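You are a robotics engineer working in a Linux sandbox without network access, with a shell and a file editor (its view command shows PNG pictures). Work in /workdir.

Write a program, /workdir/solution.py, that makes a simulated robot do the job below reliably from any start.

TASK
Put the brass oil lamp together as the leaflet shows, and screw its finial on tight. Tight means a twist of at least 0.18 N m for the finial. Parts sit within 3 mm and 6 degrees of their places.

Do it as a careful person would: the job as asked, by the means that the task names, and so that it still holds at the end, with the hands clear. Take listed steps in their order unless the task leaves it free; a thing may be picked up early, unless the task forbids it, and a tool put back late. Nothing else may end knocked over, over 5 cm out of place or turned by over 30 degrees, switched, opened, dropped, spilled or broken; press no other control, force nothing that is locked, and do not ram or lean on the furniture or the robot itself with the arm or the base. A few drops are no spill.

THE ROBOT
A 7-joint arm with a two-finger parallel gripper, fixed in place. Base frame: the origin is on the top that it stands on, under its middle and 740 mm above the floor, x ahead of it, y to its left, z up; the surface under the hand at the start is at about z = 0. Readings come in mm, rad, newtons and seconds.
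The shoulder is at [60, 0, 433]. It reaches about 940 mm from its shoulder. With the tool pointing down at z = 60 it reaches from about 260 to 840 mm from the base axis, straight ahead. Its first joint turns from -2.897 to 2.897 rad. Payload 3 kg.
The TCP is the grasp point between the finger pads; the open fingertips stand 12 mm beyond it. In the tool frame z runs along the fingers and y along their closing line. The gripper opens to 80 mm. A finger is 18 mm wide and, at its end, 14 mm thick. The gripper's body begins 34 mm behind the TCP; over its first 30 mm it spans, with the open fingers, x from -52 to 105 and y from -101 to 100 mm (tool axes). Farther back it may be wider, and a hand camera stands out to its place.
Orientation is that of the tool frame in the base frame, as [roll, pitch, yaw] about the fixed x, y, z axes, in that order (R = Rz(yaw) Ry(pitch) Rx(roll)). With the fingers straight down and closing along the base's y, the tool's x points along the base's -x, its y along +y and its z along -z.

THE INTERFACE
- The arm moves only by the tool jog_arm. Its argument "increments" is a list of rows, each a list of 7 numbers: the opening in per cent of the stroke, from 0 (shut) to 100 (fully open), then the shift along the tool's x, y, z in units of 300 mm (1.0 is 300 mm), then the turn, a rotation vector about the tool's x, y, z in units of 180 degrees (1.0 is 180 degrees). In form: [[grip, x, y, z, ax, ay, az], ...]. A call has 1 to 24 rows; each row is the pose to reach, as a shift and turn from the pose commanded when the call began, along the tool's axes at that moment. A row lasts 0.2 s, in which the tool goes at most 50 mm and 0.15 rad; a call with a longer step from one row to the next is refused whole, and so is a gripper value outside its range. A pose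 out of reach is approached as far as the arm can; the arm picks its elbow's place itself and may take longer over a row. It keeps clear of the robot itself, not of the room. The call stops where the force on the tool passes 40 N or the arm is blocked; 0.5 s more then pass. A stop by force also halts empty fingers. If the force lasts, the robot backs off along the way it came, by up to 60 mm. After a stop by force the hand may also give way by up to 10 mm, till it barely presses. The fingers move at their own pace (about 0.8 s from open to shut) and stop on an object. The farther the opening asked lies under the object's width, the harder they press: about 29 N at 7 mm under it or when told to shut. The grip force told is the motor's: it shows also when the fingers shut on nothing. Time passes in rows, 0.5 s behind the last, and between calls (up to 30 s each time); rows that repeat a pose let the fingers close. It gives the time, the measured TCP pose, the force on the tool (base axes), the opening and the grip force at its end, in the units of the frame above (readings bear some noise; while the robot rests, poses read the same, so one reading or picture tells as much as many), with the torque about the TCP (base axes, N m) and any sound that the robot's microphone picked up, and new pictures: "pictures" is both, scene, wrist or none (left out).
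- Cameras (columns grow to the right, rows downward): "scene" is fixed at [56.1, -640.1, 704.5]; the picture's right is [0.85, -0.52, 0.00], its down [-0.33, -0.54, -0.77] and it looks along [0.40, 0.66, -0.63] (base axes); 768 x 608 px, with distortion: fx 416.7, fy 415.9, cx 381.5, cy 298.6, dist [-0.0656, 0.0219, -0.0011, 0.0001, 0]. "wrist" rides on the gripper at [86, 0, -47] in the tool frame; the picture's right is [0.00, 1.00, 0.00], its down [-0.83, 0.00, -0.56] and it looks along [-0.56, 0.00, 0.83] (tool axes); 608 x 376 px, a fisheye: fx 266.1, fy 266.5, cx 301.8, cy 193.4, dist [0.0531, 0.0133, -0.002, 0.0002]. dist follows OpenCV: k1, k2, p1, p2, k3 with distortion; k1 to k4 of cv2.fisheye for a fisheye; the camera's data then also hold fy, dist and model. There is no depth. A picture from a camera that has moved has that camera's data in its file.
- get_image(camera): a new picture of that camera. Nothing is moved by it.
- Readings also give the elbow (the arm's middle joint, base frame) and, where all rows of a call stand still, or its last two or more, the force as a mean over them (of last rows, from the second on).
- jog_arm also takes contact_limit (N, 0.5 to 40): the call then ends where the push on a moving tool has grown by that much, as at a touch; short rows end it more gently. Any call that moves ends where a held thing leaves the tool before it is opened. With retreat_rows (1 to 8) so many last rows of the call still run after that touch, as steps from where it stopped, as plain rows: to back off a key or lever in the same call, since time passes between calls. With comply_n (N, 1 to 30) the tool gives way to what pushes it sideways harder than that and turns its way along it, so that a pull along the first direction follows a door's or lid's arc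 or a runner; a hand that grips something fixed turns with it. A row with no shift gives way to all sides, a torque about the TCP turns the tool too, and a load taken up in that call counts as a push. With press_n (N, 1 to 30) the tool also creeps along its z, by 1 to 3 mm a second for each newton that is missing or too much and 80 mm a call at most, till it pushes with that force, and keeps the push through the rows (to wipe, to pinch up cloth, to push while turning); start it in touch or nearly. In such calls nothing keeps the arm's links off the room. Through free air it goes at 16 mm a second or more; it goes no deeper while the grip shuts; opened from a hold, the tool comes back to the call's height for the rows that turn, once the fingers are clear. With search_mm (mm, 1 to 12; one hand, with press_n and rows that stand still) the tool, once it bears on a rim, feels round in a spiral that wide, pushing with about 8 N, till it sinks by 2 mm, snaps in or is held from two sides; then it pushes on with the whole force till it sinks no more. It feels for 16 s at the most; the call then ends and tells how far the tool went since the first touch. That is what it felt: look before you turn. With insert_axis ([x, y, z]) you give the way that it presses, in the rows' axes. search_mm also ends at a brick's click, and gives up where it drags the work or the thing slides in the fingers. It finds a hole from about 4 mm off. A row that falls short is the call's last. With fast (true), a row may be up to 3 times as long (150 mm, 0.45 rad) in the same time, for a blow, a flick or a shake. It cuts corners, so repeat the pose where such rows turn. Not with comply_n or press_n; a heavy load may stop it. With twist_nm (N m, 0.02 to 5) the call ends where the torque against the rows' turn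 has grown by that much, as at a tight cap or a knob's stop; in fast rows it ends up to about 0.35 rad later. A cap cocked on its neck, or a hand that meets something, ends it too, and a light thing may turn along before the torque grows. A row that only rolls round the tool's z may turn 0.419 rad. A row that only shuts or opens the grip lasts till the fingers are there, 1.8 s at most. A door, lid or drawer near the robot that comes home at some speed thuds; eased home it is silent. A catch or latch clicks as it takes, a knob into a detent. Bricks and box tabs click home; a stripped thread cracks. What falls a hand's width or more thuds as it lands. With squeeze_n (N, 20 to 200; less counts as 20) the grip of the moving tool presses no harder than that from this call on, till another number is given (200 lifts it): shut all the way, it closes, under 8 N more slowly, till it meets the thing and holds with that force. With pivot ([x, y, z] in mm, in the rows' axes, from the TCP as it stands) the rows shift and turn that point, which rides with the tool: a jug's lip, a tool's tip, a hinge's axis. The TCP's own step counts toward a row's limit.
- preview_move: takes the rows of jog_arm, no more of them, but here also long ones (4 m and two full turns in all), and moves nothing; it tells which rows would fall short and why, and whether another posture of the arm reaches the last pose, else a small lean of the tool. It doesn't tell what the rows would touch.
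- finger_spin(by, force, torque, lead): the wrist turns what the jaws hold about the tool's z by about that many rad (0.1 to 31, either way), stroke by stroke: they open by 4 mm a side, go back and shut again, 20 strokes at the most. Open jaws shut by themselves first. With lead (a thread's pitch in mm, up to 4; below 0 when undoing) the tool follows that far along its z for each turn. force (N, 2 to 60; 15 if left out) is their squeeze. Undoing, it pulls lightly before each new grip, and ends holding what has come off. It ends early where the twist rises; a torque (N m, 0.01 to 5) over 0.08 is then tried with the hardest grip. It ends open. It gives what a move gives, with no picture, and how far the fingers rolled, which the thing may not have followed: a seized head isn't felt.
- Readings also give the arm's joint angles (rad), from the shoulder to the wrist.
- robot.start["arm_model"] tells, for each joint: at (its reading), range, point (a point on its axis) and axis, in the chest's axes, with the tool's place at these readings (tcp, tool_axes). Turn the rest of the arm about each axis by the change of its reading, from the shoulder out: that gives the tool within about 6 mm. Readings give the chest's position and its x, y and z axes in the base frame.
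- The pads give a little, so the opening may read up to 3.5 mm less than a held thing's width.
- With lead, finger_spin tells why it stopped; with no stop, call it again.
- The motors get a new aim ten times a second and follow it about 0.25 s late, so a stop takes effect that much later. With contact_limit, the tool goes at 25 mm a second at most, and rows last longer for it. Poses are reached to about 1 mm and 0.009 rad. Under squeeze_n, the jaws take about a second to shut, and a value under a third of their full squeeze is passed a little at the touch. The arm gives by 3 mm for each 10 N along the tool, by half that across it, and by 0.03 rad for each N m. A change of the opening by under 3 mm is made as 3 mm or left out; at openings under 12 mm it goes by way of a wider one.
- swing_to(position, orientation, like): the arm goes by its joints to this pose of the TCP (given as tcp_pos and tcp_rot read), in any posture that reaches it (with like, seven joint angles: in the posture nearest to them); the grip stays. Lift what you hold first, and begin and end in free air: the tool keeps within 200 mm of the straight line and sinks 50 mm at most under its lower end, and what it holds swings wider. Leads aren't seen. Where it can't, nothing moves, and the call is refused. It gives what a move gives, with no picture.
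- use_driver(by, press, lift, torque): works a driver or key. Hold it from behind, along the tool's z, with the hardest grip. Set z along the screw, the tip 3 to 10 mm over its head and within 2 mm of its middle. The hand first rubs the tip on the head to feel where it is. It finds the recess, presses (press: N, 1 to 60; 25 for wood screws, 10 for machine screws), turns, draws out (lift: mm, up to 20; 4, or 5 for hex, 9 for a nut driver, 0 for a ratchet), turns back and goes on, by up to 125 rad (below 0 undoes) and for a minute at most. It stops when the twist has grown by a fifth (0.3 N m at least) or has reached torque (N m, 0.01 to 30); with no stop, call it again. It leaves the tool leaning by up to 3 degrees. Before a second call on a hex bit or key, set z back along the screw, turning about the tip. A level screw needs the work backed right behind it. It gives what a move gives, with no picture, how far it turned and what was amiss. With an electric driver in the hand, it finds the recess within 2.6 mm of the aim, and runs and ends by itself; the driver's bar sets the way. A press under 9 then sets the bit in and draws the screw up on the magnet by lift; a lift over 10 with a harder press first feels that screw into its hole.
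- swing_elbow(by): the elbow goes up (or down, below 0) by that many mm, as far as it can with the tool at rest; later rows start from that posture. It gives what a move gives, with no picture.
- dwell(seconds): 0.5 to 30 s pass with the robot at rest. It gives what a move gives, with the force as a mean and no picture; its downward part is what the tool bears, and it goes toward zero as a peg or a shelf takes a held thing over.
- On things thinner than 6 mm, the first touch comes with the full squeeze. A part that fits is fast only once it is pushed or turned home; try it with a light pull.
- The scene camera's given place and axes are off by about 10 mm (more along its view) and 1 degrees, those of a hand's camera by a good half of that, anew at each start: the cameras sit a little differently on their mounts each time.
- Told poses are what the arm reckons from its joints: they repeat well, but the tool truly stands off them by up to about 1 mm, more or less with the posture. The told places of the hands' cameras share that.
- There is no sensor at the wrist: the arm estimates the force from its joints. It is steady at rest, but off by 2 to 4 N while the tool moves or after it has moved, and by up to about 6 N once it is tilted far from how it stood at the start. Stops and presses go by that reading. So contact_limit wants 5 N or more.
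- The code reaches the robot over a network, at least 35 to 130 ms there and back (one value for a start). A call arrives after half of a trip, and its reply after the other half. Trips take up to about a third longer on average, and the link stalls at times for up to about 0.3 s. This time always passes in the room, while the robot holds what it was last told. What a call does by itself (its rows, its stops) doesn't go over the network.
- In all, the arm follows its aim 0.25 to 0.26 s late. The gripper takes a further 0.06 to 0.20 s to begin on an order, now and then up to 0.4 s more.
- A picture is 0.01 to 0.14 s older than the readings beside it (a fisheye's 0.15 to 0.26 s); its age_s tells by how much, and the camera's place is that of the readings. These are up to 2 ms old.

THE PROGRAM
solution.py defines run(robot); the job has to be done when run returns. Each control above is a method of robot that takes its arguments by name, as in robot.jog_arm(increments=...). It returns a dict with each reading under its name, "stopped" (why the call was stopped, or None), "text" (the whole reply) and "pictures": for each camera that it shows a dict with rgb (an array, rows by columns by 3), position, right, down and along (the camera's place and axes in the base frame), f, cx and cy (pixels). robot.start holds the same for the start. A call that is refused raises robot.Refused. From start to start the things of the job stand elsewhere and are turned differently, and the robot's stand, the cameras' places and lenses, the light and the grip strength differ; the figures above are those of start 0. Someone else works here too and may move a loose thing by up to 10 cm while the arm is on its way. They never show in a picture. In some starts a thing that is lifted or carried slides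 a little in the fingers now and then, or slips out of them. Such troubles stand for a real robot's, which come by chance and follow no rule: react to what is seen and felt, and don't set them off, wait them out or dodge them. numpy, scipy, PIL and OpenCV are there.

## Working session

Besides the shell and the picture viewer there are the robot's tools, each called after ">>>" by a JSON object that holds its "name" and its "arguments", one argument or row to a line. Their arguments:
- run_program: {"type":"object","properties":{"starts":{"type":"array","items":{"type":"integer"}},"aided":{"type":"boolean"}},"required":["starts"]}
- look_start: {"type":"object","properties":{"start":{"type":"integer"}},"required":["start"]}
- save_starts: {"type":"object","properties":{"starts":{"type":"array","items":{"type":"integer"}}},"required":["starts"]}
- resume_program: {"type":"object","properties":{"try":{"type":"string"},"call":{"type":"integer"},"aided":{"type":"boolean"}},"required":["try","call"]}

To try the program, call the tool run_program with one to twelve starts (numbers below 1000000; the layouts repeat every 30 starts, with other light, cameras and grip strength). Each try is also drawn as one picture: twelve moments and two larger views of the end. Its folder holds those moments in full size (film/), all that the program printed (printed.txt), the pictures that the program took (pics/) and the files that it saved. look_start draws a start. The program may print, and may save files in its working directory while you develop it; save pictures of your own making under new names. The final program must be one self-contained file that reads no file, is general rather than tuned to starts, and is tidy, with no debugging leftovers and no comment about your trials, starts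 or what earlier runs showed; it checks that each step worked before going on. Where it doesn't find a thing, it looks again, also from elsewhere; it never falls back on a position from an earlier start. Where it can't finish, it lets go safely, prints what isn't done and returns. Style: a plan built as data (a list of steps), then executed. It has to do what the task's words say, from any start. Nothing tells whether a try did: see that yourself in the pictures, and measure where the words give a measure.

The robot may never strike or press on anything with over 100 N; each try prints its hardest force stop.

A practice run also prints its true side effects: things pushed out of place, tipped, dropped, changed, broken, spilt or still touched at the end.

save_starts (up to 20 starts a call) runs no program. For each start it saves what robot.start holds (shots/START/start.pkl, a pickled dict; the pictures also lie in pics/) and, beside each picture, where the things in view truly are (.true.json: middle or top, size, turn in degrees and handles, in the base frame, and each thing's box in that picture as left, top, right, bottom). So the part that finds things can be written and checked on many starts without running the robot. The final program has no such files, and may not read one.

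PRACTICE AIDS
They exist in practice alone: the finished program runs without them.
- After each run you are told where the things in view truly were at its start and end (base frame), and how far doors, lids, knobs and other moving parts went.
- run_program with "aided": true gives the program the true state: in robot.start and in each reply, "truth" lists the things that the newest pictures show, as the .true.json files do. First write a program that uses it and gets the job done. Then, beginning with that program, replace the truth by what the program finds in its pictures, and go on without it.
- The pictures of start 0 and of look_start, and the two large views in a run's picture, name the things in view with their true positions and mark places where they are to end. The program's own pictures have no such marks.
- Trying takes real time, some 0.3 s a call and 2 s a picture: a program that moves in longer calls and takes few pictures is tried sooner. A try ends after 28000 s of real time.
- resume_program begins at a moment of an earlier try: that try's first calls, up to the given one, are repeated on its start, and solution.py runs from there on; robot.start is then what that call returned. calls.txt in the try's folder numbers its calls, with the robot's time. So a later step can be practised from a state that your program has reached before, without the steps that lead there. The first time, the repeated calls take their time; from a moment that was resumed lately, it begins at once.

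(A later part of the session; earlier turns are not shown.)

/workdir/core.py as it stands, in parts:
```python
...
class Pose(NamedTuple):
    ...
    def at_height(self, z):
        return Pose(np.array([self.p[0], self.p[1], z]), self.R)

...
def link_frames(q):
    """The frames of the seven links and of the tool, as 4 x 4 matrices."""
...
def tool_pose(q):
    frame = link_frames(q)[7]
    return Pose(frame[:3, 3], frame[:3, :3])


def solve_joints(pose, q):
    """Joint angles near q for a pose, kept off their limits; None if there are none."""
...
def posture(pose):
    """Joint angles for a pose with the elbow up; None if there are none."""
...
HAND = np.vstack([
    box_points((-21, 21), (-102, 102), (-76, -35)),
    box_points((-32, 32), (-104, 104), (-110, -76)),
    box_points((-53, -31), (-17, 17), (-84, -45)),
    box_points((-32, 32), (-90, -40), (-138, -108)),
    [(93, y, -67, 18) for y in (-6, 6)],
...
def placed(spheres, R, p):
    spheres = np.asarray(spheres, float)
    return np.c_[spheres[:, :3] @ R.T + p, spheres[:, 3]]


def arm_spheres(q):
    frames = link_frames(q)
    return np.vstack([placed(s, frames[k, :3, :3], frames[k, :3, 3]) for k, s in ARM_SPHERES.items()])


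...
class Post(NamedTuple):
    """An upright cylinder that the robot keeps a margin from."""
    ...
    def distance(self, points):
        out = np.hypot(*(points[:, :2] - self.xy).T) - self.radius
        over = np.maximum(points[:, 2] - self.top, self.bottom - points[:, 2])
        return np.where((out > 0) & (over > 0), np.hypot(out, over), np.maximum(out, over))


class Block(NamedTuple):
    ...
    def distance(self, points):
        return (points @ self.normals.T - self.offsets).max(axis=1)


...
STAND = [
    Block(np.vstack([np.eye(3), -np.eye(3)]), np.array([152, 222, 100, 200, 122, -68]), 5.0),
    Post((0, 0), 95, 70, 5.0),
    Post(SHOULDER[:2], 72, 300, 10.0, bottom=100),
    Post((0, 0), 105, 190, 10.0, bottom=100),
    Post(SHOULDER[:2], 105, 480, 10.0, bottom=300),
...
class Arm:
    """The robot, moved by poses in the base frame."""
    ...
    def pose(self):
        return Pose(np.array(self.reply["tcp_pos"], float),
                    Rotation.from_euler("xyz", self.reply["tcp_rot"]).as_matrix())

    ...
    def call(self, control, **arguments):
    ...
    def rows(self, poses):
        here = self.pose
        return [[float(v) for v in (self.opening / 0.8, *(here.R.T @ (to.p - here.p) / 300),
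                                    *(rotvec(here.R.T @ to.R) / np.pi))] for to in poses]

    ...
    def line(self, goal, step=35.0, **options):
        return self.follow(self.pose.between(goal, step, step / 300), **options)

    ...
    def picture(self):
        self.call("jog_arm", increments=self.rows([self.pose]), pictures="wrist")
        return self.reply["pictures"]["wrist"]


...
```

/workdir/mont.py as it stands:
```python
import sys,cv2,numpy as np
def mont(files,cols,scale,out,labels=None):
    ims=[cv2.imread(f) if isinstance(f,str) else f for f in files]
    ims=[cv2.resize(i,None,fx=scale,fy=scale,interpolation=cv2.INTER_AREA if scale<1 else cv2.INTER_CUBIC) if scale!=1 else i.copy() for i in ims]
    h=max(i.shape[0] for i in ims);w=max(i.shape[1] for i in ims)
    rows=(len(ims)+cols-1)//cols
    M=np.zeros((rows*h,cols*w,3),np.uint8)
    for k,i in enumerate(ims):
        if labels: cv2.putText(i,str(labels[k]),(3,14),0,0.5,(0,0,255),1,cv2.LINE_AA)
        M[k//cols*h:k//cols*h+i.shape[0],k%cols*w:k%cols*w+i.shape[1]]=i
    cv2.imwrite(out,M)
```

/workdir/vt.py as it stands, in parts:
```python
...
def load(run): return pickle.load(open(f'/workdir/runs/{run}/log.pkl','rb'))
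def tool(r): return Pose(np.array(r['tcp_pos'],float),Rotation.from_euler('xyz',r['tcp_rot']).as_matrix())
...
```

```bash
cd /workdir && grep -v "  pic " runs/020_start13/trace.txt | cut -c1-230 | head -40; ls runs/020_start13 runs/020_start13/film | head -40; cat vt.py
```

```text
  34.5 search ['ball', 'vase', 'spool', 'finial', 'small dish', 'cone', 'disc', 'bell', 'large dish']
  50.4     close bell moved [ 0.2 -0.  -0. ] lean 0.0 inset 0.07 True n 69 bore 1 res 0.22 err [-0.4 -0.1 -0. ] tilt 0
  53.4     close bell moved [-0.1 -0.  -0. ] lean 0.0 inset -0.26 True n 69 bore 1 res 0.11 err [-0.3 -0.1 -0. ] tilt 0
  55.5   ! jog_arm thread>fetch>take>move tcp [303.5  42.7  27.1] gap 56.1 F [1.1, -1.1, 0.2] stopped in row 7: the arm was blocked (forearm on something outside); the commanded pose is now the measured o  
  55.5   X take Failure the fingers met something on their way to the bell
  60.6     close bell moved [ 0.2 -0.1 -0. ] lean 0.0 inset 0.09 True n 70 bore 1 res 0.20 err [-0.5 -0.2 -0. ] tilt 0
  63.5     close bell moved [-0.1 -0.  -0. ] lean 0.0 inset -0.24 True n 69 bore 1 res 0.12 err [-0.2  0.1 -0. ] tilt 0
  65.7   ! jog_arm thread>fetch>take>move tcp [305.   43.2  28.3] gap 56.1 F [-0.8, -0.8, -1.0] stopped in row 7: the arm was blocked (forearm on something outside); the commanded pose is now the measured o  
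  65.7   X take Failure the fingers met something on their way to the bell
  71.2     close bell moved [ 0.2 -0.1 -0. ] lean 0.0 inset 0.09 True n 70 bore 1 res 0.20 err [-0.7  0.2 -0. ] tilt 0
  73.9     close bell moved [-0. -0. -0.] lean 0.0 inset -0.21 True n 69 bore 1 res 0.09 err [-0.3 -0.  -0. ] tilt 0
  79.2     close bell moved [ 0.6 -0.2 -0. ] lean 0.0 inset -0.66 True n 62 bore 1 res 0.37 err [ 0.3 -0.2 -0. ] tilt 0
  82.8 take bell threading_grips True q [ 0.3  0.5 -0.3  2.5  0.4  1.  -0. ] tilt 0.72
  89.6     close bell moved [-0.2 -0.2 -0.9] lean 2.0 inset -0.66 True n 63 bore 1 res 0.13 err [-0.2  0.6 -1.5] tilt 0
  89.6     close bell moved [-0.4 -0.3 -0. ] lean 0.0 inset -0.66 True n 63 bore 1 res 0.35 err [-0.4  0.5 -0.6] tilt 0
  89.6 sight lamp [384.3 160.3   0. ] [-0.7  0.3] q [ 0.5  0.3 -0.1  2.2 -0.   1.4 -0. ]
  96.9 enter [ -0.3   0.3 199.5]
 113.3     height bell -0.5 [ -0.5 394.5 474. ] [385.0, 161.0, 41.0]
 120.7     close vase moved [-0.1  0.2 -0. ] lean 0.0 inset 0.47 True n 63 bore 1 res 0.18 err [ 0.1 -0.5 -0. ] tilt 0
 123.8     close vase moved [ 0.  0. -0.] lean 0.0 inset 0.16 True n 63 bore 1 res 0.07 err [ 0.1 -0.2 -0. ] tilt 0
 129.1     close vase moved [-0.6 -0.3 -0. ] lean 0.0 inset -0.10 True n 80 bore 1 res 0.47 err [-0.5  0.5 -0. ] tilt 0
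 132.8 take vase threading_grips True q [ 1.5  1.  -0.6  1.8 -0.1  0.9 -1. ] tilt 0.72
 139.3     close vase moved [-0.2 -0.2  0.1] lean 1.2 inset -0.10 True n 52 bore 1 res 0.20 err [-0.5  0.3  0.2] tilt 0
 139.3     close vase moved [-0.3 -0.4  0.7] lean 0.0 inset -0.10 True n 52 bore 1 res 0.37 err [-0.6  0.2  0.8] tilt 0
 139.3 sight lamp [384.5 160.2   0. ] [-0.5  0.2] q [ 1.5  0.4 -1.   2.3  0.1  1.3 -0.4]
 146.5 enter [ -0.5  -0.4 200.7]
 158.6   ! swing_to is_seated>visit>travel>swing_over tcp [525.5 300.8 457.3] gap 80.1 F [-0.3, -0.3, -0.8]   
 162.8   ! swing_to is_seated>visit>travel>swing_over tcp [598.6 131.4 457.1] gap 80.1 F [-1.0, -1.4, -1.1]   
 162.8 swing_over [ 1.3 -0.  -1.1  2.  -0.   1.1 -2.7]
 166.8     height vase -0.5 [  -0.5 1066.  1287. ] [385.0, 161.0, 65.0]
 177.6     close disc moved [ 0.2  0.  -0. ] lean 0.0 inset -0.32 True n 82 bore 1 res 0.22 err [-0.2  0.2 -0. ] tilt 0
 180.4     close disc moved [-0. -0.  0.] lean 0.0 inset -0.35 True n 80 bore 1 res 0.10 err [0.1 0.2 0. ] tilt 0
 185.5     close disc moved [ 0.3  0.  -0. ] lean 0.0 inset -0.84 True n 72 bore 1 res 0.29 err [ 0.5  0.2 -0. ] tilt 0
 189.1 take disc threading_grips True q [ 1.1  1.1 -1.   2.2  0.8  1.4 -0.8] tilt 0.72
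 197.7     close disc moved [-0.  -0.1 -1.1] lean 2.5 inset -0.84 True n 83 bore 1 res 0.15 err [ 0.6  0.  -0.5] tilt 3
 197.7     close disc moved [-0.1 -0.1 -0.4] lean 0.0 inset -0.84 True n 83 bore 1 res 0.25 err [ 0.5 -0.   0.2] tilt 3
 197.7 sight lamp [384.5 160.3   0. ] [-0.5  0.3] q [ 1.8  0.8 -1.3  2.2  0.5  1.5 -0.7]
 205.3 enter [  0.4  -0.1 200.1]
 218.0   ! swing_to is_seated>visit>travel>swing_over tcp [568.7 219.1 457.4] gap 80.1 F [0.5, 0.0, -1.7]   
 221.8   ! swing_to is_seated>visit>travel>swing_over tcp [583.7 180.6 456.8] gap 80.1 F [-0.9, -0.2, 0.1]   
runs/020_start13:
calls.txt
film
film.png
log.pkl
pics
printed.txt
solution.py
trace.txt

runs/020_start13/film:
00_0s.png
01_49s.png
02_71s.png
03_111s.png
04_147s.png
05_211s.png
06_268s.png
07_381s.png
08_477s.png
09_658s.png
10_805s.png
11_964s.png
from core import *
import pickle
from mont import mont
NAMES={'bell piece':BELL,'vase piece':VASE,'disc piece':DISC,'spool piece':SPOOL,'large oil dish':LARGE_DISH,'ball piece':BALL,'small oil dish':SMALL_DISH,'cone piece':CONE,'finial':FINIAL,'lamp foot':FOOT}
def load(run): return pickle.load(open(f'/workdir/runs/{run}/log.pkl','rb'))
def tool(r): return Pose(np.array(r['tcp_pos'],float),Rotation.from_euler('xyz',r['tcp_rot']).as_matrix())
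def view(r): v=View(r['pictures']['wrist'],tool(r),r['finger_gap']);v.rgb=r['pictures']['wrist']['rgb'];return v
def told_mount(v): return Pose(v.tool.R.T@(v.camera.p-v.tool.p),v.tool.R.T@v.camera.R)
def draw(v,k=2,bodies=(),pts=(),box=None,edges=True):
    im=v.rgb[...,::-1].copy();m=~v.unhidden();im[m]=im[m]*0.8+np.array([40,0,0])
    x0=y0=0
    if box is not None:
        x0,y0,x1,y1=[int(b) for b in box];im=cv2.copyMakeBorder(im,300,300,300,300,0)[y0+300:y1+300,x0+300:x1+300]
    im=cv2.resize(im,None,fx=k,fy=k,interpolation=cv2.INTER_CUBIC)
    f=lambda p:tuple(int(round(c)) for c in (np.array(p)-[x0,y0]+0.5)*k-0.5)
    if edges:
      for b in v.blobs:
        for p,t in zip(b.edge,b.on_table): cv2.circle(im,f(p),0 if k<4 else 1,(0,0,255) if t else (255,0,255),-1)
    for b in bodies:
        if b is None: continue
        for ring in v.project(b.rings(40)): cv2.polylines(im,[np.array([f(p) for p in ring])],True,(255,255,0),1)
    for p in pts:
        if p is not None: cv2.drawMarker(im,f(p),(0,255,0),0,8)
    return im
```

```bash
cd /workdir && sed -n 1,45p runs/020_start13/calls.txt | cut -c1-200; cat tmp/sv.py
```

```text
1 1.8 s jog_arm
2 4.7 s jog_arm
3 5.5 s jog_arm
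4 9.4 s jog_arm
5 10.3 s jog_arm
6 14.3 s jog_arm
7 15.2 s jog_arm
8 23.8 s jog_arm
9 24.6 s jog_arm
10 28.6 s jog_arm
11 29.4 s jog_arm
12 33.7 s jog_arm
13 34.5 s jog_arm
14 49.4 s jog_arm
15 49.5 s preview_move
16 50.4 s jog_arm
17 52.5 s jog_arm
18 53.4 s jog_arm
19 55.5 s jog_arm
20 57.8 s jog_arm
21 59.6 s jog_arm
22 59.7 s preview_move
23 60.6 s jog_arm
24 62.7 s jog_arm
25 63.5 s jog_arm
26 65.7 s jog_arm
27 67.9 s jog_arm
28 70.2 s jog_arm
29 70.3 s preview_move
30 71.2 s jog_arm
31 73.1 s jog_arm
32 73.9 s jog_arm
33 76.6 s jog_arm
34 78.3 s jog_arm
35 79.2 s jog_arm
36 82.8 s jog_arm
37 88.7 s jog_arm
38 88.8 s preview_move
39 89.6 s jog_arm
40 91.8 s jog_arm
41 93.2 s jog_arm
42 94.2 s jog_arm
43 96.9 s jog_arm
44 101.7 s jog_arm
45 103.0 s jog_arm
import sys;sys.path.insert(0,'/workdir')
from vt import *
import time
def survey(run,verbose=True):
    L=load(run);t0=time.time()
    r=L[0][1];W=World(r['pictures']['wrist'],tool(r));T={}
    def rep(tag):
        e={p.name:np.linalg.norm((th.body.middle-T[p])[:2]) for p,th in W.named.items() if p in T}
        if verbose: print(' ',tag,'things',len(W.things),'named',len(W.named),'maxerr %.1f'%max(e.values()),'wrong',[n for n,v in e.items() if v>25],(W.mount.p-W.told_mount.p).round(1),np.degrees(rotvec(W.told_mount.R.T@W.mount.R)).round(2),'spread %.2f'%getattr(W,'spread',0),'t %.1f'%(time.time()-t0))
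    def leaf():
        if not verbose: return
        W.find_leaflet(np.arctan2(*(np.mean([t.body.base for t in W.things],0)-SHOULDER)[1::-1]));t=T['leaflet'];f=np.radians(t['yaw']-90);e=np.array(t['centre'])+96.5*heading(f);d=np.r_[W.leaflet[:2]-e[:2],0]
        print('   leaflet %.2f front %.0f side %.0f turn %.1f'%(W.leaflet_score,d@heading(f),d@heading(f+np.pi/2),np.degrees(wrap(W.leaflet[2]-f))),'t %.1f'%(time.time()-t0))
    def margins():
        if not verbose: return
        out=[]
        for p,th in W.named.items():
            n=len(th.sightings[-7:]);c=sorted((min(th.cost(r) for r in rs)/n,q.name) for q,rs in W.rests.items() if q is not p)[0];own=th.cost(th.rest)/n
            if c[0]-own<0.3 or own>-0.4: out.append('%s n%d %.2f vs %s %.2f'%(p.name,n,own,c[1],c[0]))
        print('   margins',out,'missing',[p.name for p in W.rests if p not in W.named])
    for tag,r in L:
        if tag not in('start','survey','cal'): break
        for t in r['truth']:
            if t['name'] in NAMES: T[NAMES[t['name']]]=np.array(t['centre'])
            elif t['name']=='leaflet': T['leaflet']=t
        if tag=='cal' and not hasattr(W,'spread'): W.calibrate();rep('first');leaf()
        v=W.view(r['pictures']['wrist'],tool(r),r['finger_gap']);W.views.append(v);W.take_in(v)
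        if tag=='cal' and v.tool.p[2]<300:
            px=v.round_spot(W.named[FOOT].body.base+207*UP,UP,2.35,10)
            pass
            if px is not None: W.tips.append((v,px))
    W.calibrate();rep('final');leaf();margins()
    return W,T
if __name__=='__main__':
    if 0: print(p.name,[(round(np.degrees(r.lean)),round(float(r.height),1)) for r in p.rests])
    for run in sys.argv[1:]:
        print(run);survey(run)
```

```bash
cd /workdir && cat > tmp/fa.py <<'E'
import sys;sys.path.insert(0,'/workdir')
from vt import *
np.set_printoptions(suppress=True,precision=2,linewidth=200)
L=load('020_start13')
for i,(tag,r,d) in enumerate(L[:16]):
    print(i,tag,r['time'],r['tcp_pos'],r['joint angles'],r['tcp_rot'])
rod=Post(np.array([385,160.]),2.5,207,0)
for i,p in ((7,(303.5,42.7,27.1)),(9,(305,43.2,28.3)),(12,None)):
    r=L[i][1];t=tool(r);q=np.array(r['joint angles'])
    if p is not None: q=solve_joints(Pose(np.array(p),t.R),q)
    P=tool_pose(q);print(q)
    s=arm_spheres(q);print((rod.distance(s[:,:3])-s[:,3]).round())
    h=placed(HAND,P.R,P.p);d=rod.distance(h[:,:3])-h[:,3];print(d[-10:].round(),d.min())
    F=link_frames(q)
    for k in (4,5,6): print(k,F[k,:3,:3].T@(np.array([385,160,207])-F[k,:3,3]))
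    for o in STAND: print((o.distance(s[:,:3])-s[:,3]).round())
    print([ (t['name'],t['centre']) for t in r['truth']])
E
OMP_NUM_THREADS=1 python tmp/fa.py
```

```text
0 survey 5.5 [235.5, 360.2, 399.7] [0.897, -0.262, 0.209, 2.396, 0.052, 1.258, -0.045] [3.14, -0.255, -2.025]
1 survey 10.3 [425.2, 162.2, 399.8] [0.571, -0.267, -0.145, 2.405, -0.037, 1.25, 0.035] [-3.14, -0.248, -2.726]
2 survey 15.2 [444.9, -111.0, 399.2] [0.187, -0.29, -0.445, 2.402, -0.115, 1.255, 0.103] [-3.141, -0.248, 2.861]
3 calibrate>look_down_on 24.6 [423.7, 116.7, 245.7] [0.391, 0.028, -0.222, 2.56, 0.497, 0.944, 0.534] [-3.141, -0.505, 2.4]
4 calibrate>look_down_on 29.4 [432.0, 193.6, 245.3] [0.602, 0.201, -0.124, 2.297, 0.024, 1.141, -0.019] [-3.14, -0.494, -2.663]
5 calibrate>look_down_on 34.5 [372.3, 217.0, 245.2] [0.724, 0.021, 0.024, 2.569, -0.487, 0.935, -0.545] [3.138, -0.498, -1.48]
6 thread>fetch>take 50.4 [370.8, 30.3, 107.1] [0.337, 0.487, -0.269, 2.45, 0.34, 0.963, -0.072] [3.14, -0.719, 2.964]
7 thread>fetch>take 53.4 [318.6, 41.4, 46.6] [0.319, 0.625, -0.175, 2.522, 0.45, 0.761, -0.14] [3.14, -0.721, 2.973]
8 thread>fetch>take 60.6 [371.1, 31.7, 106.5] [0.325, 0.489, -0.253, 2.449, 0.333, 0.963, -0.068] [3.135, -0.719, 2.972]
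9 thread>fetch>take 63.5 [318.7, 41.4, 46.5] [0.302, 0.623, -0.162, 2.525, 0.445, 0.756, -0.138] [3.135, -0.719, 2.972]
10 thread>fetch>take 71.2 [367.3, 19.0, 106.2] [0.255, 0.478, -0.253, 2.471, 0.415, 0.953, -0.045] [3.135, -0.721, 2.803]
11 thread>fetch>take 73.9 [316.9, 36.3, 46.7] [0.237, 0.62, -0.152, 2.538, 0.55, 0.757, -0.117] [-3.138, -0.723, 2.787]
12 thread>fetch>take 79.2 [293.5, 45.2, 16.3] [0.211, 0.707, -0.082, 2.55, 0.632, 0.648, -0.175] [3.136, -0.715, 2.796]
13 thread>enter>sight 89.6 [411.2, 177.3, 245.7] [0.529, 0.269, -0.051, 2.222, -0.016, 1.361, -0.037] [3.14, -0.71, -2.62]
14 is_seated 113.3 [461.7, 130.6, 93.3] [0.276, 0.51, 0.005, 2.382, 0.377, 0.569, -2.861] [3.14, 0.349, -0.353]
15 thread>fetch>take 120.7 [503.7, 403.3, 106.5] [1.468, 0.988, -0.634, 1.751, -0.15, 0.871, -0.991] [3.142, -0.721, -1.047]
[ 0.31  0.68 -0.14  2.53  0.49  0.7  -0.17]
[392. 377. 389. 269.  62.  19.  -8.  48. 105. 160. 216.  76.]
[140. 130. 121. 124. 128. 134.  84.  90.  98. 109.] 22.970231577584233
4 [ 25.16 115.48  20.83]
5 [  -5.89  -32.13 -115.48]
6 [ 73.19 129.59  32.13]
[439. 472. 469. 365. 168. 182. 194. 204. 205. 255. 309. 204.]
[478. 541. 544. 486. 275. 290. 307. 348. 379. 403. 438. 292.]
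[246. 318. 321. 288. 192. 213. 235. 245. 243. 237. 252. 226.]
[358. 426. 431. 384. 223. 242. 261. 285. 303. 314. 341. 253.]
[ 63. 151. 158. 176. 167. 189. 211. 212. 205. 182. 169. 208.]
[276. 347. 409. 459. 458. 462. 469. 480. 476. 465. 460. 496.]
[('lamp foot', [385.0, 160.0, 103.0]), ('bell piece', [292.0, 46.0, 9.0]), ('vase piece', [544.0, 333.0, 15.0]), ('disc piece', [358.0, -18.0, 6.0]), ('spool piece', [661.0, 253.0, 12.0]), ('large oil dish', [219.0, -175.0, 13.0]), ('ball piece', [522.0, 432.0, 10.0]), ('small oil dish', [595.0, 149.0, 11.0]), ('cone piece', [461.0, 49.0, 6.0]), ('finial', [676.0, 186.0, 14.0]), ('leaflet', [645.0, -61.0, 133.0])]
[ 0.29  0.68 -0.13  2.53  0.48  0.7  -0.16]
[394. 379. 391. 271.  63.  21.  -6.  50. 107. 163. 219.  77.]
[139. 129. 120. 123. 127. 133.  84.  91.  99. 110.] 22.82266672842928
4 [ 26.15 116.24  23.14]
5 [  -5.2   -34.54 -116.24]
6 [ 73.2  129.77  34.54]
[440. 473. 471. 367. 169. 182. 195. 205. 207. 257. 310. 205.]
[479. 542. 545. 487. 276. 292. 308. 349. 381. 404. 439. 294.]
[246. 318. 322. 288. 192. 214. 235. 245. 243. 237. 252. 226.]
[359. 427. 431. 385. 224. 243. 262. 286. 303. 315. 342. 254.]
[ 63. 151. 158. 175. 167. 189. 211. 213. 205. 182. 169. 209.]
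[276. 348. 409. 460. 459. 463. 470. 480. 477. 466. 461. 497.]
[('lamp foot', [385.0, 160.0, 103.0]), ('bell piece', [292.0, 46.0, 9.0]), ('vase piece', [544.0, 333.0, 15.0]), ('disc piece', [358.0, -18.0, 6.0]), ('spool piece', [661.0, 253.0, 12.0]), ('large oil dish', [219.0, -175.0, 13.0]), ('ball piece', [522.0, 432.0, 10.0]), ('small oil dish', [595.0, 149.0, 11.0]), ('cone piece', [461.0, 49.0, 6.0]), ('finial', [676.0, 186.0, 14.0]), ('leaflet', [645.0, -61.0, 133.0])]
[ 0.21  0.71 -0.08  2.55  0.63  0.65 -0.17]
[389. 372. 386. 264.  71.  29.   3.  48. 102. 157. 213.  90.]
[143. 132. 129. 131. 134. 138.  97. 105. 114. 125.] 33.09945118423048
4 [ 39.29 122.42  11.52]
5 [ -24.38  -32.9  -122.42]
6 [ 89.34 140.12  32.9 ]
[435. 467. 461. 354. 156. 177. 195. 208. 205. 244. 298. 189.]
[475. 538. 539. 477. 258. 279. 299. 341. 372. 394. 428. 274.]
[243. 315. 317. 281. 178. 205. 231. 244. 241. 231. 244. 209.]
[356. 424. 426. 376. 208. 233. 257. 281. 298. 306. 332. 237.]
[ 60. 150. 157. 174. 157. 185. 210. 211. 205. 180. 167. 197.]
[287. 362. 422. 467. 449. 460. 473. 486. 483. 470. 464. 486.]
[('lamp foot', [385.0, 160.0, 103.0]), ('bell piece', [292.0, 46.0, 9.0]), ('vase piece', [544.0, 333.0, 15.0]), ('disc piece', [358.0, -18.0, 6.0]), ('spool piece', [661.0, 253.0, 12.0]), ('large oil dish', [219.0, -175.0, 13.0]), ('ball piece', [522.0, 432.0, 10.0]), ('small oil dish', [595.0, 149.0, 11.0]), ('cone piece', [461.0, 49.0, 6.0]), ('finial', [676.0, 186.0, 14.0]), ('leaflet', [645.0, -61.0, 133.0])]
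```

View /workdir/runs/020_start13/film/01_49s.png

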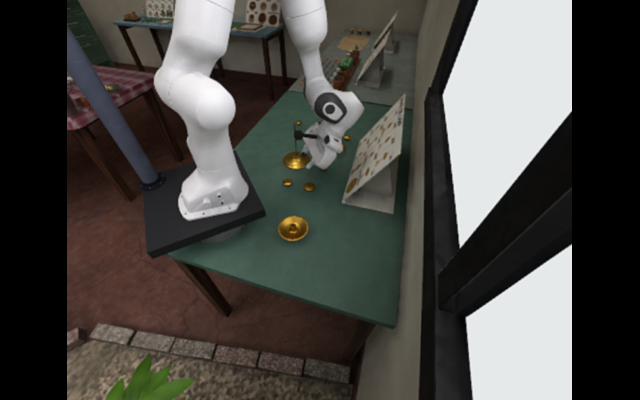

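```bash
cd /workdir && awk '$1>540' runs/020_start13/trace.txt | grep -v "  pic \|swing_to" | cut -c1-200 | head -90
```

```text
 540.7     close finial moved [-0.  0.  0.] lean 0.0 inset 0.13 True n 70 bore 0 res 0.30 err [-0.4 -0.2 -0.5] tilt 90
 545.7     close finial moved [-0.4 -0.4 -0. ] lean 0.0 inset 0.00 True n 81 bore 0 res 0.33 err [ 0.2 -0.7 -0.5] tilt 90
 549.5 take finial moving_grips True q [ 1.4  1.1 -0.9  2.   0.8  0.4 -2.3] tilt 0.50
 559.6   ! jog_arm screw_on>fetch>put_down>move tcp [444.2 346.4  16.5] gap 26.6 F [-2.5, -0.7, 1.2] stopped in row 10: the force on the tool changed by as much as was asked; the commanded pose now li
 563.5 put_down [('finial', array([453.5, 345.3,  13.5]), array([ 0.9, -0.5,  0. ]))]
 574.9 swing_over [ 2.2  0.  -1.6  2.   0.   1.1 -2.3]
 579.2     close finial moved [ 0.1 -0.1 -0. ] lean 0.0 inset 0.51 True n 52 bore 0 res 0.30 err [-1.5  1.1 -0.5] tilt 90
 582.2     close finial moved [ 0.8 -0.4 -0. ] lean 0.0 inset 0.82 True n 60 bore 0 res 0.32 err [-0.9  0.7 -0.5] tilt 90
 587.3     close finial moved [ 2.7 -1.1 -0. ] lean 0.0 inset 0.50 True n 56 bore 0 res 0.49 err [ 1.2 -1.   0.5] tilt 90
 591.1 take finial moving_grips True q [ 1.   0.8 -0.6  1.9  1.   1.1 -2.8] tilt -0.52
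 605.0   ! jog_arm screw_on>fetch>put_down>move tcp [394.4 400.7  16.8] gap 26.2 F [-2.2, -0.9, 0.8] stopped in row 9: the force on the tool changed by as much as was asked; the commanded pose now lie
 608.9 put_down []
 613.5 search ['finial']
 618.6     close finial moved [-0.1 -0.1 -0. ] lean 0.0 inset 0.86 True n 49 bore 0 res 0.40 err [-0.5 -0.2 -0. ] tilt 0
 621.3     close finial moved [-0.  -0.1 -0. ] lean 0.0 inset 0.67 True n 88 bore 0 res 0.33 err [-0.2 -0.4 -0. ] tilt 0
 626.5     close finial moved [-1.1 -0.2 -0. ] lean 0.0 inset 0.36 True n 84 bore 0 res 0.30 err [-0.2 -0.5 -0. ] tilt 0
 630.0 take finial threading_grips True q [ 1.9  0.9 -1.   2.2  1.2  0.8 -1.3] tilt 0.00
 635.2     close finial moved [-0.  -0.7  0.4] lean 1.2 inset 0.36 True n 79 bore 0 res 0.20 err [ 0.  -0.7 -0.3] tilt 0
 635.2     close finial moved [ 0.  -0.4  0.4] lean 0.0 inset 0.36 True n 79 bore 0 res 0.23 err [ 0.1 -0.4 -0.3] tilt 0
 635.2 sight lamp [384.4 161.1   0. ] [-0.6  1.1] q [ 2.3  0.6 -1.5  2.6  0.9  0.8 -1.4]
 642.8   ! jog_arm screw_on>enter>move tcp [385.1 160.7 223.8] gap 26.4 F [-2.4, -1.3, 1.0] stopped in row 6: the force on the tool changed by as much as was asked; the commanded pose now lies on the 
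 653.0 swing_over [ 2.3 -0.  -1.7  2.  -0.   1.1 -0.8]
 657.8     close finial moved [-0.1 -0.3  0.1] lean 1.0 inset 0.36 True n 79 bore 0 res 0.17 err [-0.8 -1.5  0.3] tilt 0
 657.8     close finial moved [-0.1 -0.1  0.1] lean 0.0 inset 0.36 True n 79 bore 0 res 0.20 err [-0.8 -1.3  0.3] tilt 0
 657.8 sight lamp [384.4 161.    0. ] [-0.6  1. ] q [ 2.4  0.1 -1.7  2.6  0.2  0.5 -0.9]
 665.2   ! jog_arm screw_on>enter>move tcp [384.8 161.7 224.5] gap 26.4 F [-0.9, -2.1, 0.3] stopped in row 5: the force on the tool changed by as much as was asked; the commanded pose now lies on the 
 675.3 swing_over [ 2.4 -0.  -1.8  2.  -0.   1.1 -0.6]
 680.0     close finial moved [-0.1 -0.2 -0. ] lean 0.4 inset 0.36 True n 58 bore 0 res 0.17 err [-0.3 -1.3  0.2] tilt 0
 680.0     close finial moved [-0.  -0.  -0.1] lean 0.0 inset 0.36 True n 58 bore 0 res 0.17 err [-0.2 -1.2  0.1] tilt 0
 680.0 sight lamp [384.4 160.9   0. ] [-0.6  0.9] q [ 2.4 -0.  -1.8  2.6 -0.1  0.5 -0.6]
 687.5   ! jog_arm screw_on>enter>move tcp [385.6 162.3 225.4] gap 26.4 F [-0.8, -1.5, -1.5] stopped in row 6: the force on the tool changed by as much as was asked; the commanded pose now lies on the
 697.7 swing_over [ 2.4 -0.  -1.8  2.  -0.   1.1 -0.6]
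 702.4     close finial moved [-0.2 -0.6  0.5] lean 0.5 inset 0.36 True n 58 bore 0 res 0.12 err [-1.2 -2.5  0.7] tilt 4
 702.4     close finial moved [-0.3 -0.8  0.6] lean 0.0 inset 0.36 True n 58 bore 0 res 0.13 err [-1.3 -2.7  0.8] tilt 4
 702.4 sight lamp [384.2 161.    0. ] [-0.8  1. ] q [ 2.4 -0.  -1.8  2.6 -0.   0.5 -0.6]
 709.8   ! jog_arm screw_on>enter>move tcp [384.5 162.4 223.9] gap 26.4 F [-1.8, -1.6, 0.4] stopped in row 6: the force on the tool changed by as much as was asked; the commanded pose now lies on the 
 719.7 swing_over [ 2.4  0.  -1.8  2.   0.   1.1 -0.5]
 724.4     close finial moved [ 0.1  0.1 -0.1] lean 0.3 inset 0.36 True n 64 bore 0 res 0.13 err [-1.2 -2.2  1.6] tilt 4
 724.4     close finial moved [ 0.   0.  -0.1] lean 0.0 inset 0.36 True n 64 bore 0 res 0.13 err [-1.3 -2.3  1.6] tilt 4
 724.4 sight lamp [383.9 161.1   0. ] [-1.1  1.1] q [ 2.4 -0.1 -1.9  2.6 -0.2  0.5 -0.3]
 732.0   ! jog_arm screw_on>enter>move tcp [384.  162.1 224.5] gap 26.4 F [-1.2, -1.3, 0.3] stopped in row 6: the force on the tool changed by as much as was asked; the commanded pose now lies on the 
 742.0 swing_over [ 2.4  0.  -1.8  2.  -0.   1.1 -0.3]
 746.6     close finial moved [ 0.1  0.1 -0.1] lean 0.3 inset 0.36 True n 59 bore 0 res 0.13 err [-1.1 -1.9  1. ] tilt 4
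 746.6     close finial moved [ 0.1  0.1 -0.1] lean 0.0 inset 0.36 True n 59 bore 0 res 0.15 err [-1.1 -2.   1. ] tilt 4
 746.6 sight lamp [384.5 161.2   0. ] [-0.5  1.2] q [ 2.4 -0.1 -1.9  2.6 -0.3  0.5 -0.1]
 754.6   ! jog_arm screw_on>enter>move tcp [384.5 160.2 221.1] gap 26.4 F [-1.9, -3.5, -2.8] stopped in row 8: the force on the tool changed by as much as was asked; the commanded pose now lies on the
 754.6 enter [ -0.9  -2.  203.3]
 805.1   ! finger_spin screw_on tcp [384.5 160.4 218.7] gap 41.6 F [-1.1, -0.9, 0.8]   : [2.238, 0.583, -1.574, 2.752, 1.033, 0.702, 0.307]|elbow: [17.0, 188.0, 696.9]|chest position: [-0.0, -0.1, 433
 857.2   ! finger_spin screw_on tcp [384.7 160.9 216. ] gap 41.6 F [-0.6, -0.1, 0.0]   s: [2.218, 0.789, -1.541, 2.73, 1.21, 0.873, 1.648]|elbow: [-11.2, 230.0, 654.1]|chest position: [-0.0, -0.1, 433
 923.0   ! finger_spin screw_on tcp [384.7 160.8 214.2] gap 41.8 F [-0.2, -1.3, 0.5] the twist at the wrist rose to the torque asked for  76.0, 107.1, 741.0]|chest position: [-0.0, -0.1, 433.1]|chest 
 961.0 swing_over [ 2.2 -0.  -1.9  2.  -0.   1.1 -2.9]
 964.2     height finial 0.5 [  0.5 777.  987. ] [385.0, 160.0, 218.0]
```

```bash
cd /workdir && grep -l "search_mm" runs/*/solution.py *.py; grep -l "swing_elbow" runs/*/solution.py *.py; ls runs; grep -n "search_mm" runs/*/solution.py | cut -c1-220 | head
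```

```text
runs/006_start12/solution.py
runs/007_start12/solution.py
runs/009_start12/solution.py
002_start1
004_start0
005_start12
006_start12
007_start12
008_start12
009_start12
010_start12
011_start12
012_start13
013_start13
014_start13
015_start13
016_start13
017_start13
018_start13
019_start0
019_start1
019_start2
019_start3
019_start4
019_start5
019_start6
019_start7
019_start8
019_start9
020_start13
runs/006_start12/solution.py:86:            r=a.keep(robot.jog_arm(increments=[[0,0,0,0,0,0,0]]*3,press_n=8,search_mm=3,pictures='wrist'),'search '+n);print(brief(r))
runs/007_start12/solution.py:272:            r=a.keep(robot.jog_arm(increments=[[0,0,0,0,0,0,0]]*3,press_n=8,search_mm=3,pictures='wrist'),'search '+n);print(brief(r))
runs/009_start12/solution.py:275:            r=a.keep(robot.jog_arm(increments=[[0,0,0,0,0,0,0]]*3,press_n=8,search_mm=3,pictures='wrist'),'search '+n);print(brief(r))
```

```bash
cd /workdir && grep -n "" runs/020_start13/calls.txt | awk '$2>620 && $2<660' | head -40; grep "  pic " runs/020_start13/trace.txt | awk '$1>600' | cut -c1-150
```

```text
284:284 620.5 s jog_arm
285:285 621.3 s jog_arm
286:286 624.2 s jog_arm
287:287 625.6 s jog_arm
288:288 626.5 s jog_arm
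289:289 630.0 s jog_arm
290:290 634.2 s jog_arm
291:291 634.3 s preview_move
292:292 635.2 s jog_arm
293:293 638.2 s jog_arm
294:294 639.7 s jog_arm
295:295 640.9 s jog_arm
296:296 642.8 s jog_arm
297:297 644.5 s jog_arm
298:298 646.9 s jog_arm
299:299 649.0 s swing_to
300:300 653.0 s swing_to
301:301 656.8 s jog_arm
302:302 656.9 s preview_move
303:303 657.8 s jog_arm
 608.9   pic 61 screw_on>fetch>put_down tcp [369.6 441.7  52.5] gap 43.1
 613.5   pic 62 screw_on>fetch>find>search>look_down_on tcp [428.5 440.3 260.4] gap 43.1
 618.6   pic 63 screw_on>fetch>take tcp [394.7 399.8 137.6] gap 43.1
 621.3   pic 64 screw_on>fetch>take tcp [395.4 400.   58. ] gap 43.1
 626.5   pic 65 screw_on>fetch>take tcp [393.9 399.6  18.6] gap 26.4
 635.2   pic 66 screw_on>enter>sight tcp [399.2 252.2 247.9] gap 26.4
 657.8   pic 67 screw_on>enter>sight tcp [398.4 253.4 247.4] gap 26.4
 680.0   pic 68 screw_on>enter>sight tcp [414.1 248.5 247.3] gap 26.4
 702.4   pic 69 screw_on>enter>sight tcp [414.3 247.8 247.4] gap 26.4
 724.4   pic 70 screw_on>enter>sight tcp [428.5 242.  247.3] gap 26.4
 746.6   pic 71 screw_on>enter>sight tcp [441.8 233.1 246.8] gap 26.4
 964.2   pic 72 is_seated tcp [468.3 159.8 270.3] gap 79.6
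```

```bash
cd /workdir && grep -i -B2 -A3 "search" runs/006_start12/printed.txt runs/007_start12/printed.txt runs/009_start12/printed.txt | cut -c1-330 | head -60; python - <<'E'
import sys;sys.path.insert(0,'/workdir')
from vt import *
L=load('020_start13')
ims=[]
for i in (63,64,65,66,67,69):
    r=L[i][1];ims.append(r['pictures']['wrist']['rgb'][...,::-1])
cv2.imwrite('tmp/a.png',np.vstack([np.hstack(ims[:3]),np.hstack(ims[3:])]))
E
```

```text
(no output)
```

View /workdir/tmp/a.png

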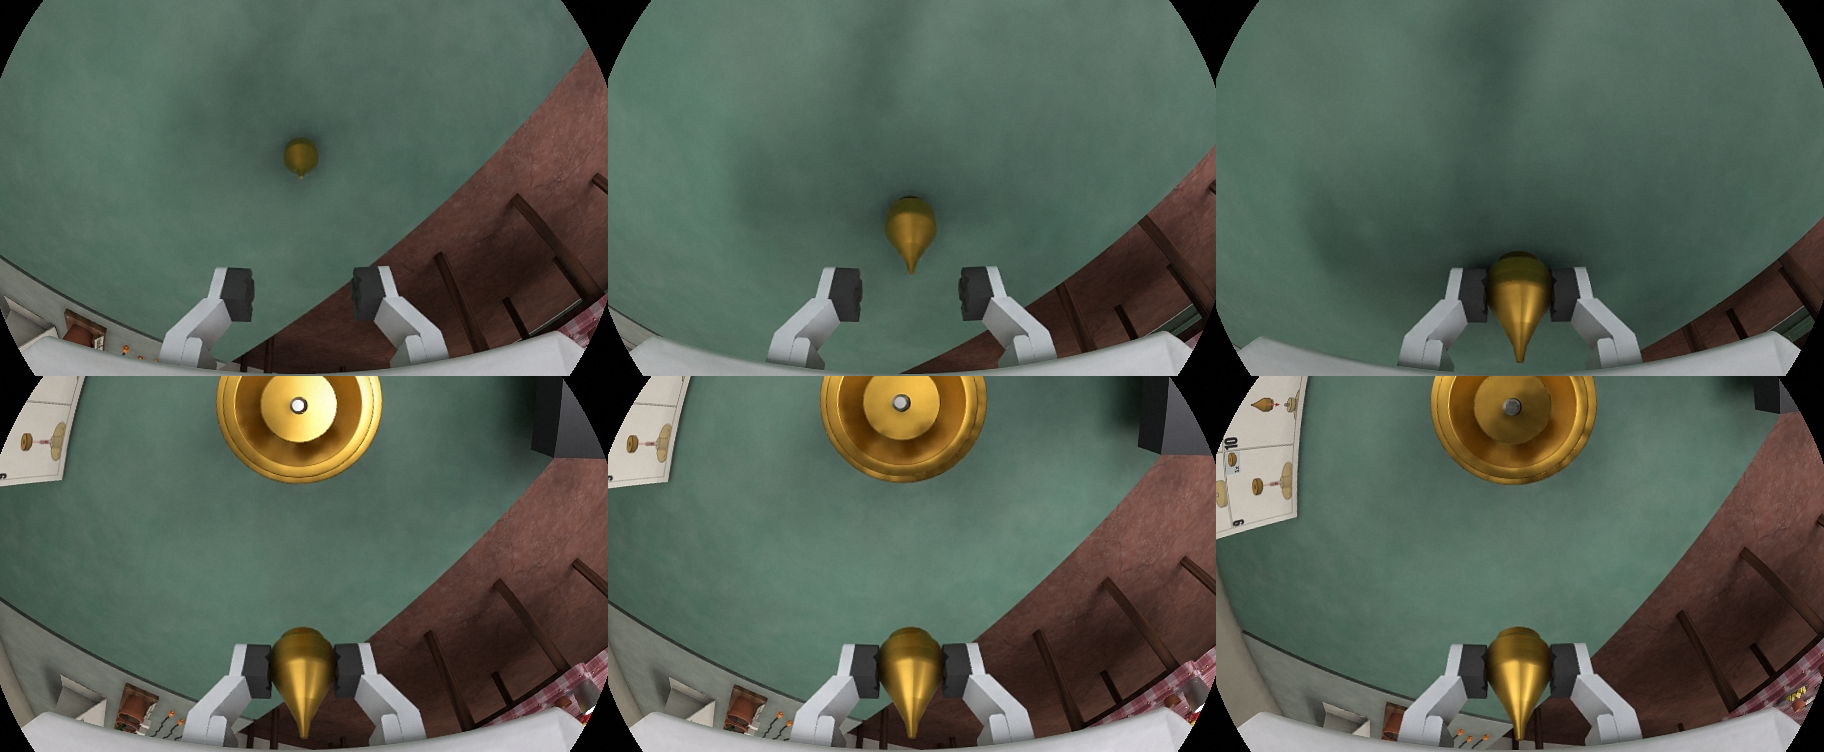

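```bash
cd /workdir && cat > tmp/exp_a.py <<'E'


def run(robot):
    np.set_printoptions(suppress=True, linewidth=200, precision=2)
    arm=Arm(robot);arm.opening=0
    def rep(tag):
        arm.picture();r=arm.reply
        print(tag,'t',r['time'],'tcp',r['tcp_pos'],'gap',r['finger_gap'],'F',r['contact_force'],[(t['name'][:6],t['centre'],t['tilt']) for t in r['truth'] if t['name'] in('finial','lamp foot')],flush=True)
    rep('start');R=arm.pose.R;found=None
    for off in ((0,0),(2,0),(0,-2),(-3,0),(0,3),(0.8,0.8)):
        if found is not None:
            arm.line(Pose(np.array([found[0],found[1],229.5]),R),2);arm.line(Pose(np.array([found[0]+off[0],found[1]+off[1],228.5]),R),2)
        r=arm.call('jog_arm',increments=arm.rows([arm.pose]*3),press_n=5,search_mm=4,pictures='none')
        print(off,r['stopped'],'|',r['text'][:300].replace('\n','|') if found is None else '',r['text'][-260:].replace('\n','|'))
        rep('after')
        if found is None: found=arm.pose.p
    arm.line(arm.pose.at_height(232),2);arm.line(arm.pose.at_height(300),10);print(arm.joints,arm.reply['elbow'],arm.reply['time'])
    for by in (30,200,200):
        r=arm.call('swing_elbow',by=by);print(by,arm.joints,r['elbow'],r['time'],r['tcp_pos'],r['stopped'],r['text'][-200:].replace('\n','|'))
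    print('plan',posture(arm.pose))
    for p in ((500,0,300),(300,400,300),(600,200,300),(330,-100,300)):
        arm.line(Pose(np.array(p,float),R),30);print(p,arm.joints,arm.reply['time'])
        r=arm.call('swing_elbow',by=200);print('  ',arm.joints,r['elbow'],r['time'],r['tcp_pos'],r['stopped'],'plan',posture(arm.pose))
    rep('end')
E
cat core.py tmp/exp_a.py > solution.py
```

```text
(no output)
```

>>> {"name": "resume_program", "arguments": {
  "try": "020_start13",
  "call": 295,
  "aided": true
}}

```text
start 13: the program ran to its end; ended at 727 s after 37 calls; force stops 0; side effects: oil finial is still touched; picture: runs/021_start13/film.png
truly, at the start (base frame, mm): lamp foot middle [385.0, 160.0, 103.0], turned 104.0 degrees; bell piece middle [292.0, 46.0, 9.0], turned -132.0 degrees; vase piece middle [544.0, 333.0, 15.0], turned 83.0 degrees; disc piece middle [358.0, -18.0, 6.0], turned -153.0 degrees; spool piece middle [661.0, 253.0, 12.0], turned 114.0 degrees; large oil dish middle [219.0, -175.0, 13.0], turned -124.0 degrees; ball piece middle [522.0, 432.0, 10.0], turned -142.0 degrees; small oil dish middle [595.0, 149.0, 11.0], turned 116.0 degrees; cone piece middle [461.0, 49.0, 6.0], turned -167.0 degrees; finial middle [676.0, 186.0, 14.0], turned -41.0 degrees
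truly, at the end (base frame, mm): lamp foot middle [385.0, 160.0, 103.0], turned 104.0 degrees; bell piece middle [385.0, 161.0, 41.0], turned -83.0 degrees; vase piece middle [385.0, 160.0, 65.0], turned 3.0 degrees; disc piece middle [385.0, 160.0, 86.0], turned -123.0 degrees; large oil dish middle [384.0, 160.0, 129.0], turned -44.0 degrees; ball piece middle [385.0, 161.0, 152.0], turned 128.0 degrees; small oil dish middle [385.0, 161.0, 173.0], turned 56.0 degrees; cone piece middle [385.0, 161.0, 190.0], turned 133.0 degrees; finial middle [330.0, -100.0, 303.0], turned 105.0 degrees; leaflet middle [645.0, -61.0, 133.0], turned -134.0 degrees
nk and bears again, or is held from two sides; the commanded pose is now the measured one |  he first touch: [0.0, 0.0, 0.0]|chest position: [-0.0, -0.1, 433.1]|chest axes: [[1.0, 0.0, 0.0], [0.0, 1.0, 0.0], [0.0, 0.0, 1.0]]|stops so far: 2|stopped in row 3: it sank and bears again, or is held from two sides; the commanded pose is now the measured one
after t 699.6 tcp [384.7, 160.5, 221.5] gap 26.4 F [-3.0, 0.0, -1.1] [('lamp f', [385.0, 160.0, 103.0], 0), ('finial', [385.0, 160.0, 224.0], 0)]
[ 2.54  0.72 -1.99  2.76  0.85  0.94 -1.56] [-49.1, 165.9, 692.1] 703.9
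30 [ 2.68  0.57 -2.13  2.78  0.68  0.82 -1.43] [-28.9, 121.1, 722.9] 705.0 [384.5, 159.8, 300.1] None es: [2.684, 0.571, -2.135, 2.779, 0.679, 0.819, -1.431]|elbow: [-28.9, 121.1, 722.9]|chest position: [-0.0, -0.1, 433.1]|chest axes: [[1.0, 0.0, 0.0], [0.0, 1.0, 0.0], [0.0, 0.0, 1.0]]|stops so far: 2
200 [ 2.85  0.47 -2.31  2.79  0.52  0.75 -1.31] [-13.0, 85.1, 740.0] 706.2 [384.5, 159.8, 300.2] None 4]|elbow: [-13.0, 85.1, 740.0]|out of reach, approached as far as the arm can: row 1|chest position: [-0.0, -0.1, 433.1]|chest axes: [[1.0, 0.0, 0.0], [0.0, 1.0, 0.0], [0.0, 0.0, 1.0]]|stops so far: 2
200 [ 2.85  0.47 -2.31  2.79  0.52  0.75 -1.32] [-13.2, 85.8, 740.0] 707.2 [384.5, 159.9, 300.2] None 6]|elbow: [-13.2, 85.8, 740.0]|out of reach, approached as far as the arm can: row 1|chest position: [-0.0, -0.1, 433.1]|chest axes: [[1.0, 0.0, 0.0], [0.0, 1.0, 0.0], [0.0, 0.0, 1.0]]|stops so far: 2
plan [ 0.45 -0.34  0.01  2.82  0.01  0.67 -0.94]
(500, 0, 300) [ 2.12  0.2  -2.09  2.57  0.28  0.7  -1.6 ] 709.6
   [ 2.12  0.2  -2.09  2.57  0.28  0.7  -1.6 ] [109.0, 56.8, 751.1] 710.6 [500.3, -0.4, 299.9] None plan [-0.01 -0.11  0.    2.57  0.    0.67 -1.4 ]
(300, 400, 300) [ 2.66  0.55 -1.62  2.44  0.74  0.88 -0.9 ] 714.4
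   [ 2.77  0.23 -1.72  2.48  0.35  0.73 -0.62] [33.1, 98.0, 742.9] 715.8 [299.0, 400.2, 300.7] None plan [ 1.03 -0.04  0.    2.49  0.    0.69 -0.37]
(600, 200, 300) [ 1.34  0.46 -1.03  2.08  0.53  0.87 -1.4 ] 719.2
   [ 1.06  0.33 -0.73  2.1   0.31  0.81 -1.25] [186.1, 112.9, 712.3] 720.5 [600.5, 200.3, 299.6] None plan [ 0.35  0.25  0.    2.11  0.    0.78 -1.05]
(330, -100, 300) [ 0.33 -0.82 -0.84  2.98 -0.74  0.94 -1.23] 724.2
   [-0.08 -0.65 -0.35  3.02 -0.3   0.77 -1.54] [-71.1, -17.8, 732.1] 725.7 [330.3, -99.7, 300.6] None plan None
end t 726.6 tcp [330.3, -99.7, 300.7] gap 26.4 F [-0.6, -1.0, -1.2] [('lamp f', [385.0, 160.0, 103.0], 0), ('finial', [330.0, -100.0, 303.0], 0)]
```

```bash
cd /workdir && head -14 runs/021_start13/printed.txt | cut -c1-900
```

```text
start t 641.8 tcp [384.6, 161.3, 228.5] gap 26.4 F [-2.0, -0.3, 1.4] [('lamp f', [385.0, 160.0, 103.0], 0), ('finial', [385.0, 162.0, 232.0], 0)]
(0, 0) stopped in row 3: it sank and bears again, or is held from two sides; the commanded pose is now the measured one | time: 647.7|tcp_pos: [384.4, 160.2, 220.4]|tcp_rot: [3.14, 0.004, -1.745]|contact_force: [-1.7, -1.8, 2.7]|mean force: [-2.35, -1.12, 5.16]|moment: [0.08, -0.33, 0.07]|finger_gap: 26.4|finger_force: 26.2|joint angles: [2.262, 0.52, -1.604, 2.77, 0.988, 0.642, -1.625]|elbow: [25.1, 171.9, 709.0]|join first touch: [-0.5, -0.8, -3.1]|chest position: [-0.0, -0.1, 433.1]|chest axes: [[1.0, 0.0, 0.0], [0.0, 1.0, 0.0], [0.0, 0.0, 1.0]]|stops so far: 2|stopped in row 3: it sank and bears again, or is held from two sides; the commanded pose is now the measured one
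after t 648.5 tcp [384.4, 160.2, 220.4] gap 26.4 F [-2.3, -1.0, 2.5] [('lamp f', [385.0, 160.0, 103.0], 0), ('finial', [385.0, 160.0, 224.0], 0)]
(2, 0) stopped in row 3: it sank and bears again, or is held from two sides; the commanded pose is now the measured one |   first touch: [-1.9, 0.2, -4.4]|chest position: [-0.0, -0.1, 433.1]|chest axes: [[1.0, 0.0, 0.0], [0.0, 1.0, 0.0], [0.0, 0.0, 1.0]]|stops so far: 2|stopped in row 3: it sank and bears again, or is held from two sides; the commanded pose is now the measured one
after t 659.1 tcp [384.6, 160.1, 220.6] gap 26.4 F [-1.0, -0.9, 2.4] [('lamp f', [385.0, 160.0, 103.0], 0), ('finial', [385.0, 160.0, 224.0], 0)]
(0, -2) stopped in row 3: it sank and bears again, or is held from two sides; the commanded pose is now the measured one |  e first touch: [0.2, 0.6, -2.9]|chest position: [-0.0, -0.1, 433.1]|chest axes: [[1.0, 0.0, 0.0], [0.0, 1.0, 0.0], [0.0, 0.0, 1.0]]|stops so far: 2|stopped in row 3: it sank and bears again, or is held from two sides; the commanded pose is now the measured one
after t 668.4 tcp [384.3, 160.0, 220.8] gap 26.4 F [-1.6, -1.1, 1.9] [('lamp f', [385.0, 160.0, 103.0], 0), ('finial', [385.0, 160.0, 224.0], 0)]
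(-3, 0) stopped in row 3: it sank and bears again, or is held from two sides; the commanded pose is now the measured one |   first touch: [2.7, -0.8, -4.9]|chest position: [-0.0, -0.1, 433.1]|chest axes: [[1.0, 0.0, 0.0], [0.0, 1.0, 0.0], [0.0, 0.0, 1.0]]|stops so far: 2|stopped in row 3: it sank and bears again, or is held from two sides; the commanded pose is now the measured one
after t 678.7 tcp [384.6, 159.7, 221.0] gap 26.4 F [-3.0, -0.3, 0.7] [('lamp f', [385.0, 160.0, 103.0], 0), ('finial', [385.0, 160.0, 224.0], 0)]
(0, 3) stopped in row 3: it sank and bears again, or is held from two sides; the commanded pose is now the measured one |   first touch: [0.5, -3.8, -4.7]|chest position: [-0.0, -0.1, 433.1]|chest axes: [[1.0, 0.0, 0.0], [0.0, 1.0, 0.0], [0.0, 0.0, 1.0]]|stops so far: 2|stopped in row 3: it sank and bears again, or is held from two sides; the commanded pose is now the measured one
after t 690.4 tcp [384.6, 160.1, 221.2] gap 26.4 F [-1.5, -0.8, 0.7] [('lamp f', [385.0, 160.0, 103.0], 0), ('finial', [385.0, 160.0, 224.0], 0)]
(0.8, 0.8) stopped in row 3: it sank and bears again, or is held from two sides; the commanded pose is now the measured one |  he first touch: [0.0, 0.0, 0.0]|chest position: [-0.0, -0.1, 433.1]|chest axes: [[1.0, 0.0, 0.0], [0.0, 1.0, 0.0], [0.0, 0.0, 1.0]]|stops so far: 2|stopped in row 3: it sank and bears again, or is held from two sides; the commanded pose is now the measured one
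after t 699.6 tcp [384.7, 160.5, 221.5] gap 26.4 F [-3.0, 0.0, -1.1] [('lamp f', [385.0, 160.0, 103.0], 0), ('finial', [385.0, 160.0, 224.0], 0)]
[ 2.54  0.72 -1.99  2.76  0.85  0.94 -1.56] [-49.1, 165.9, 692.1] 703.9
```

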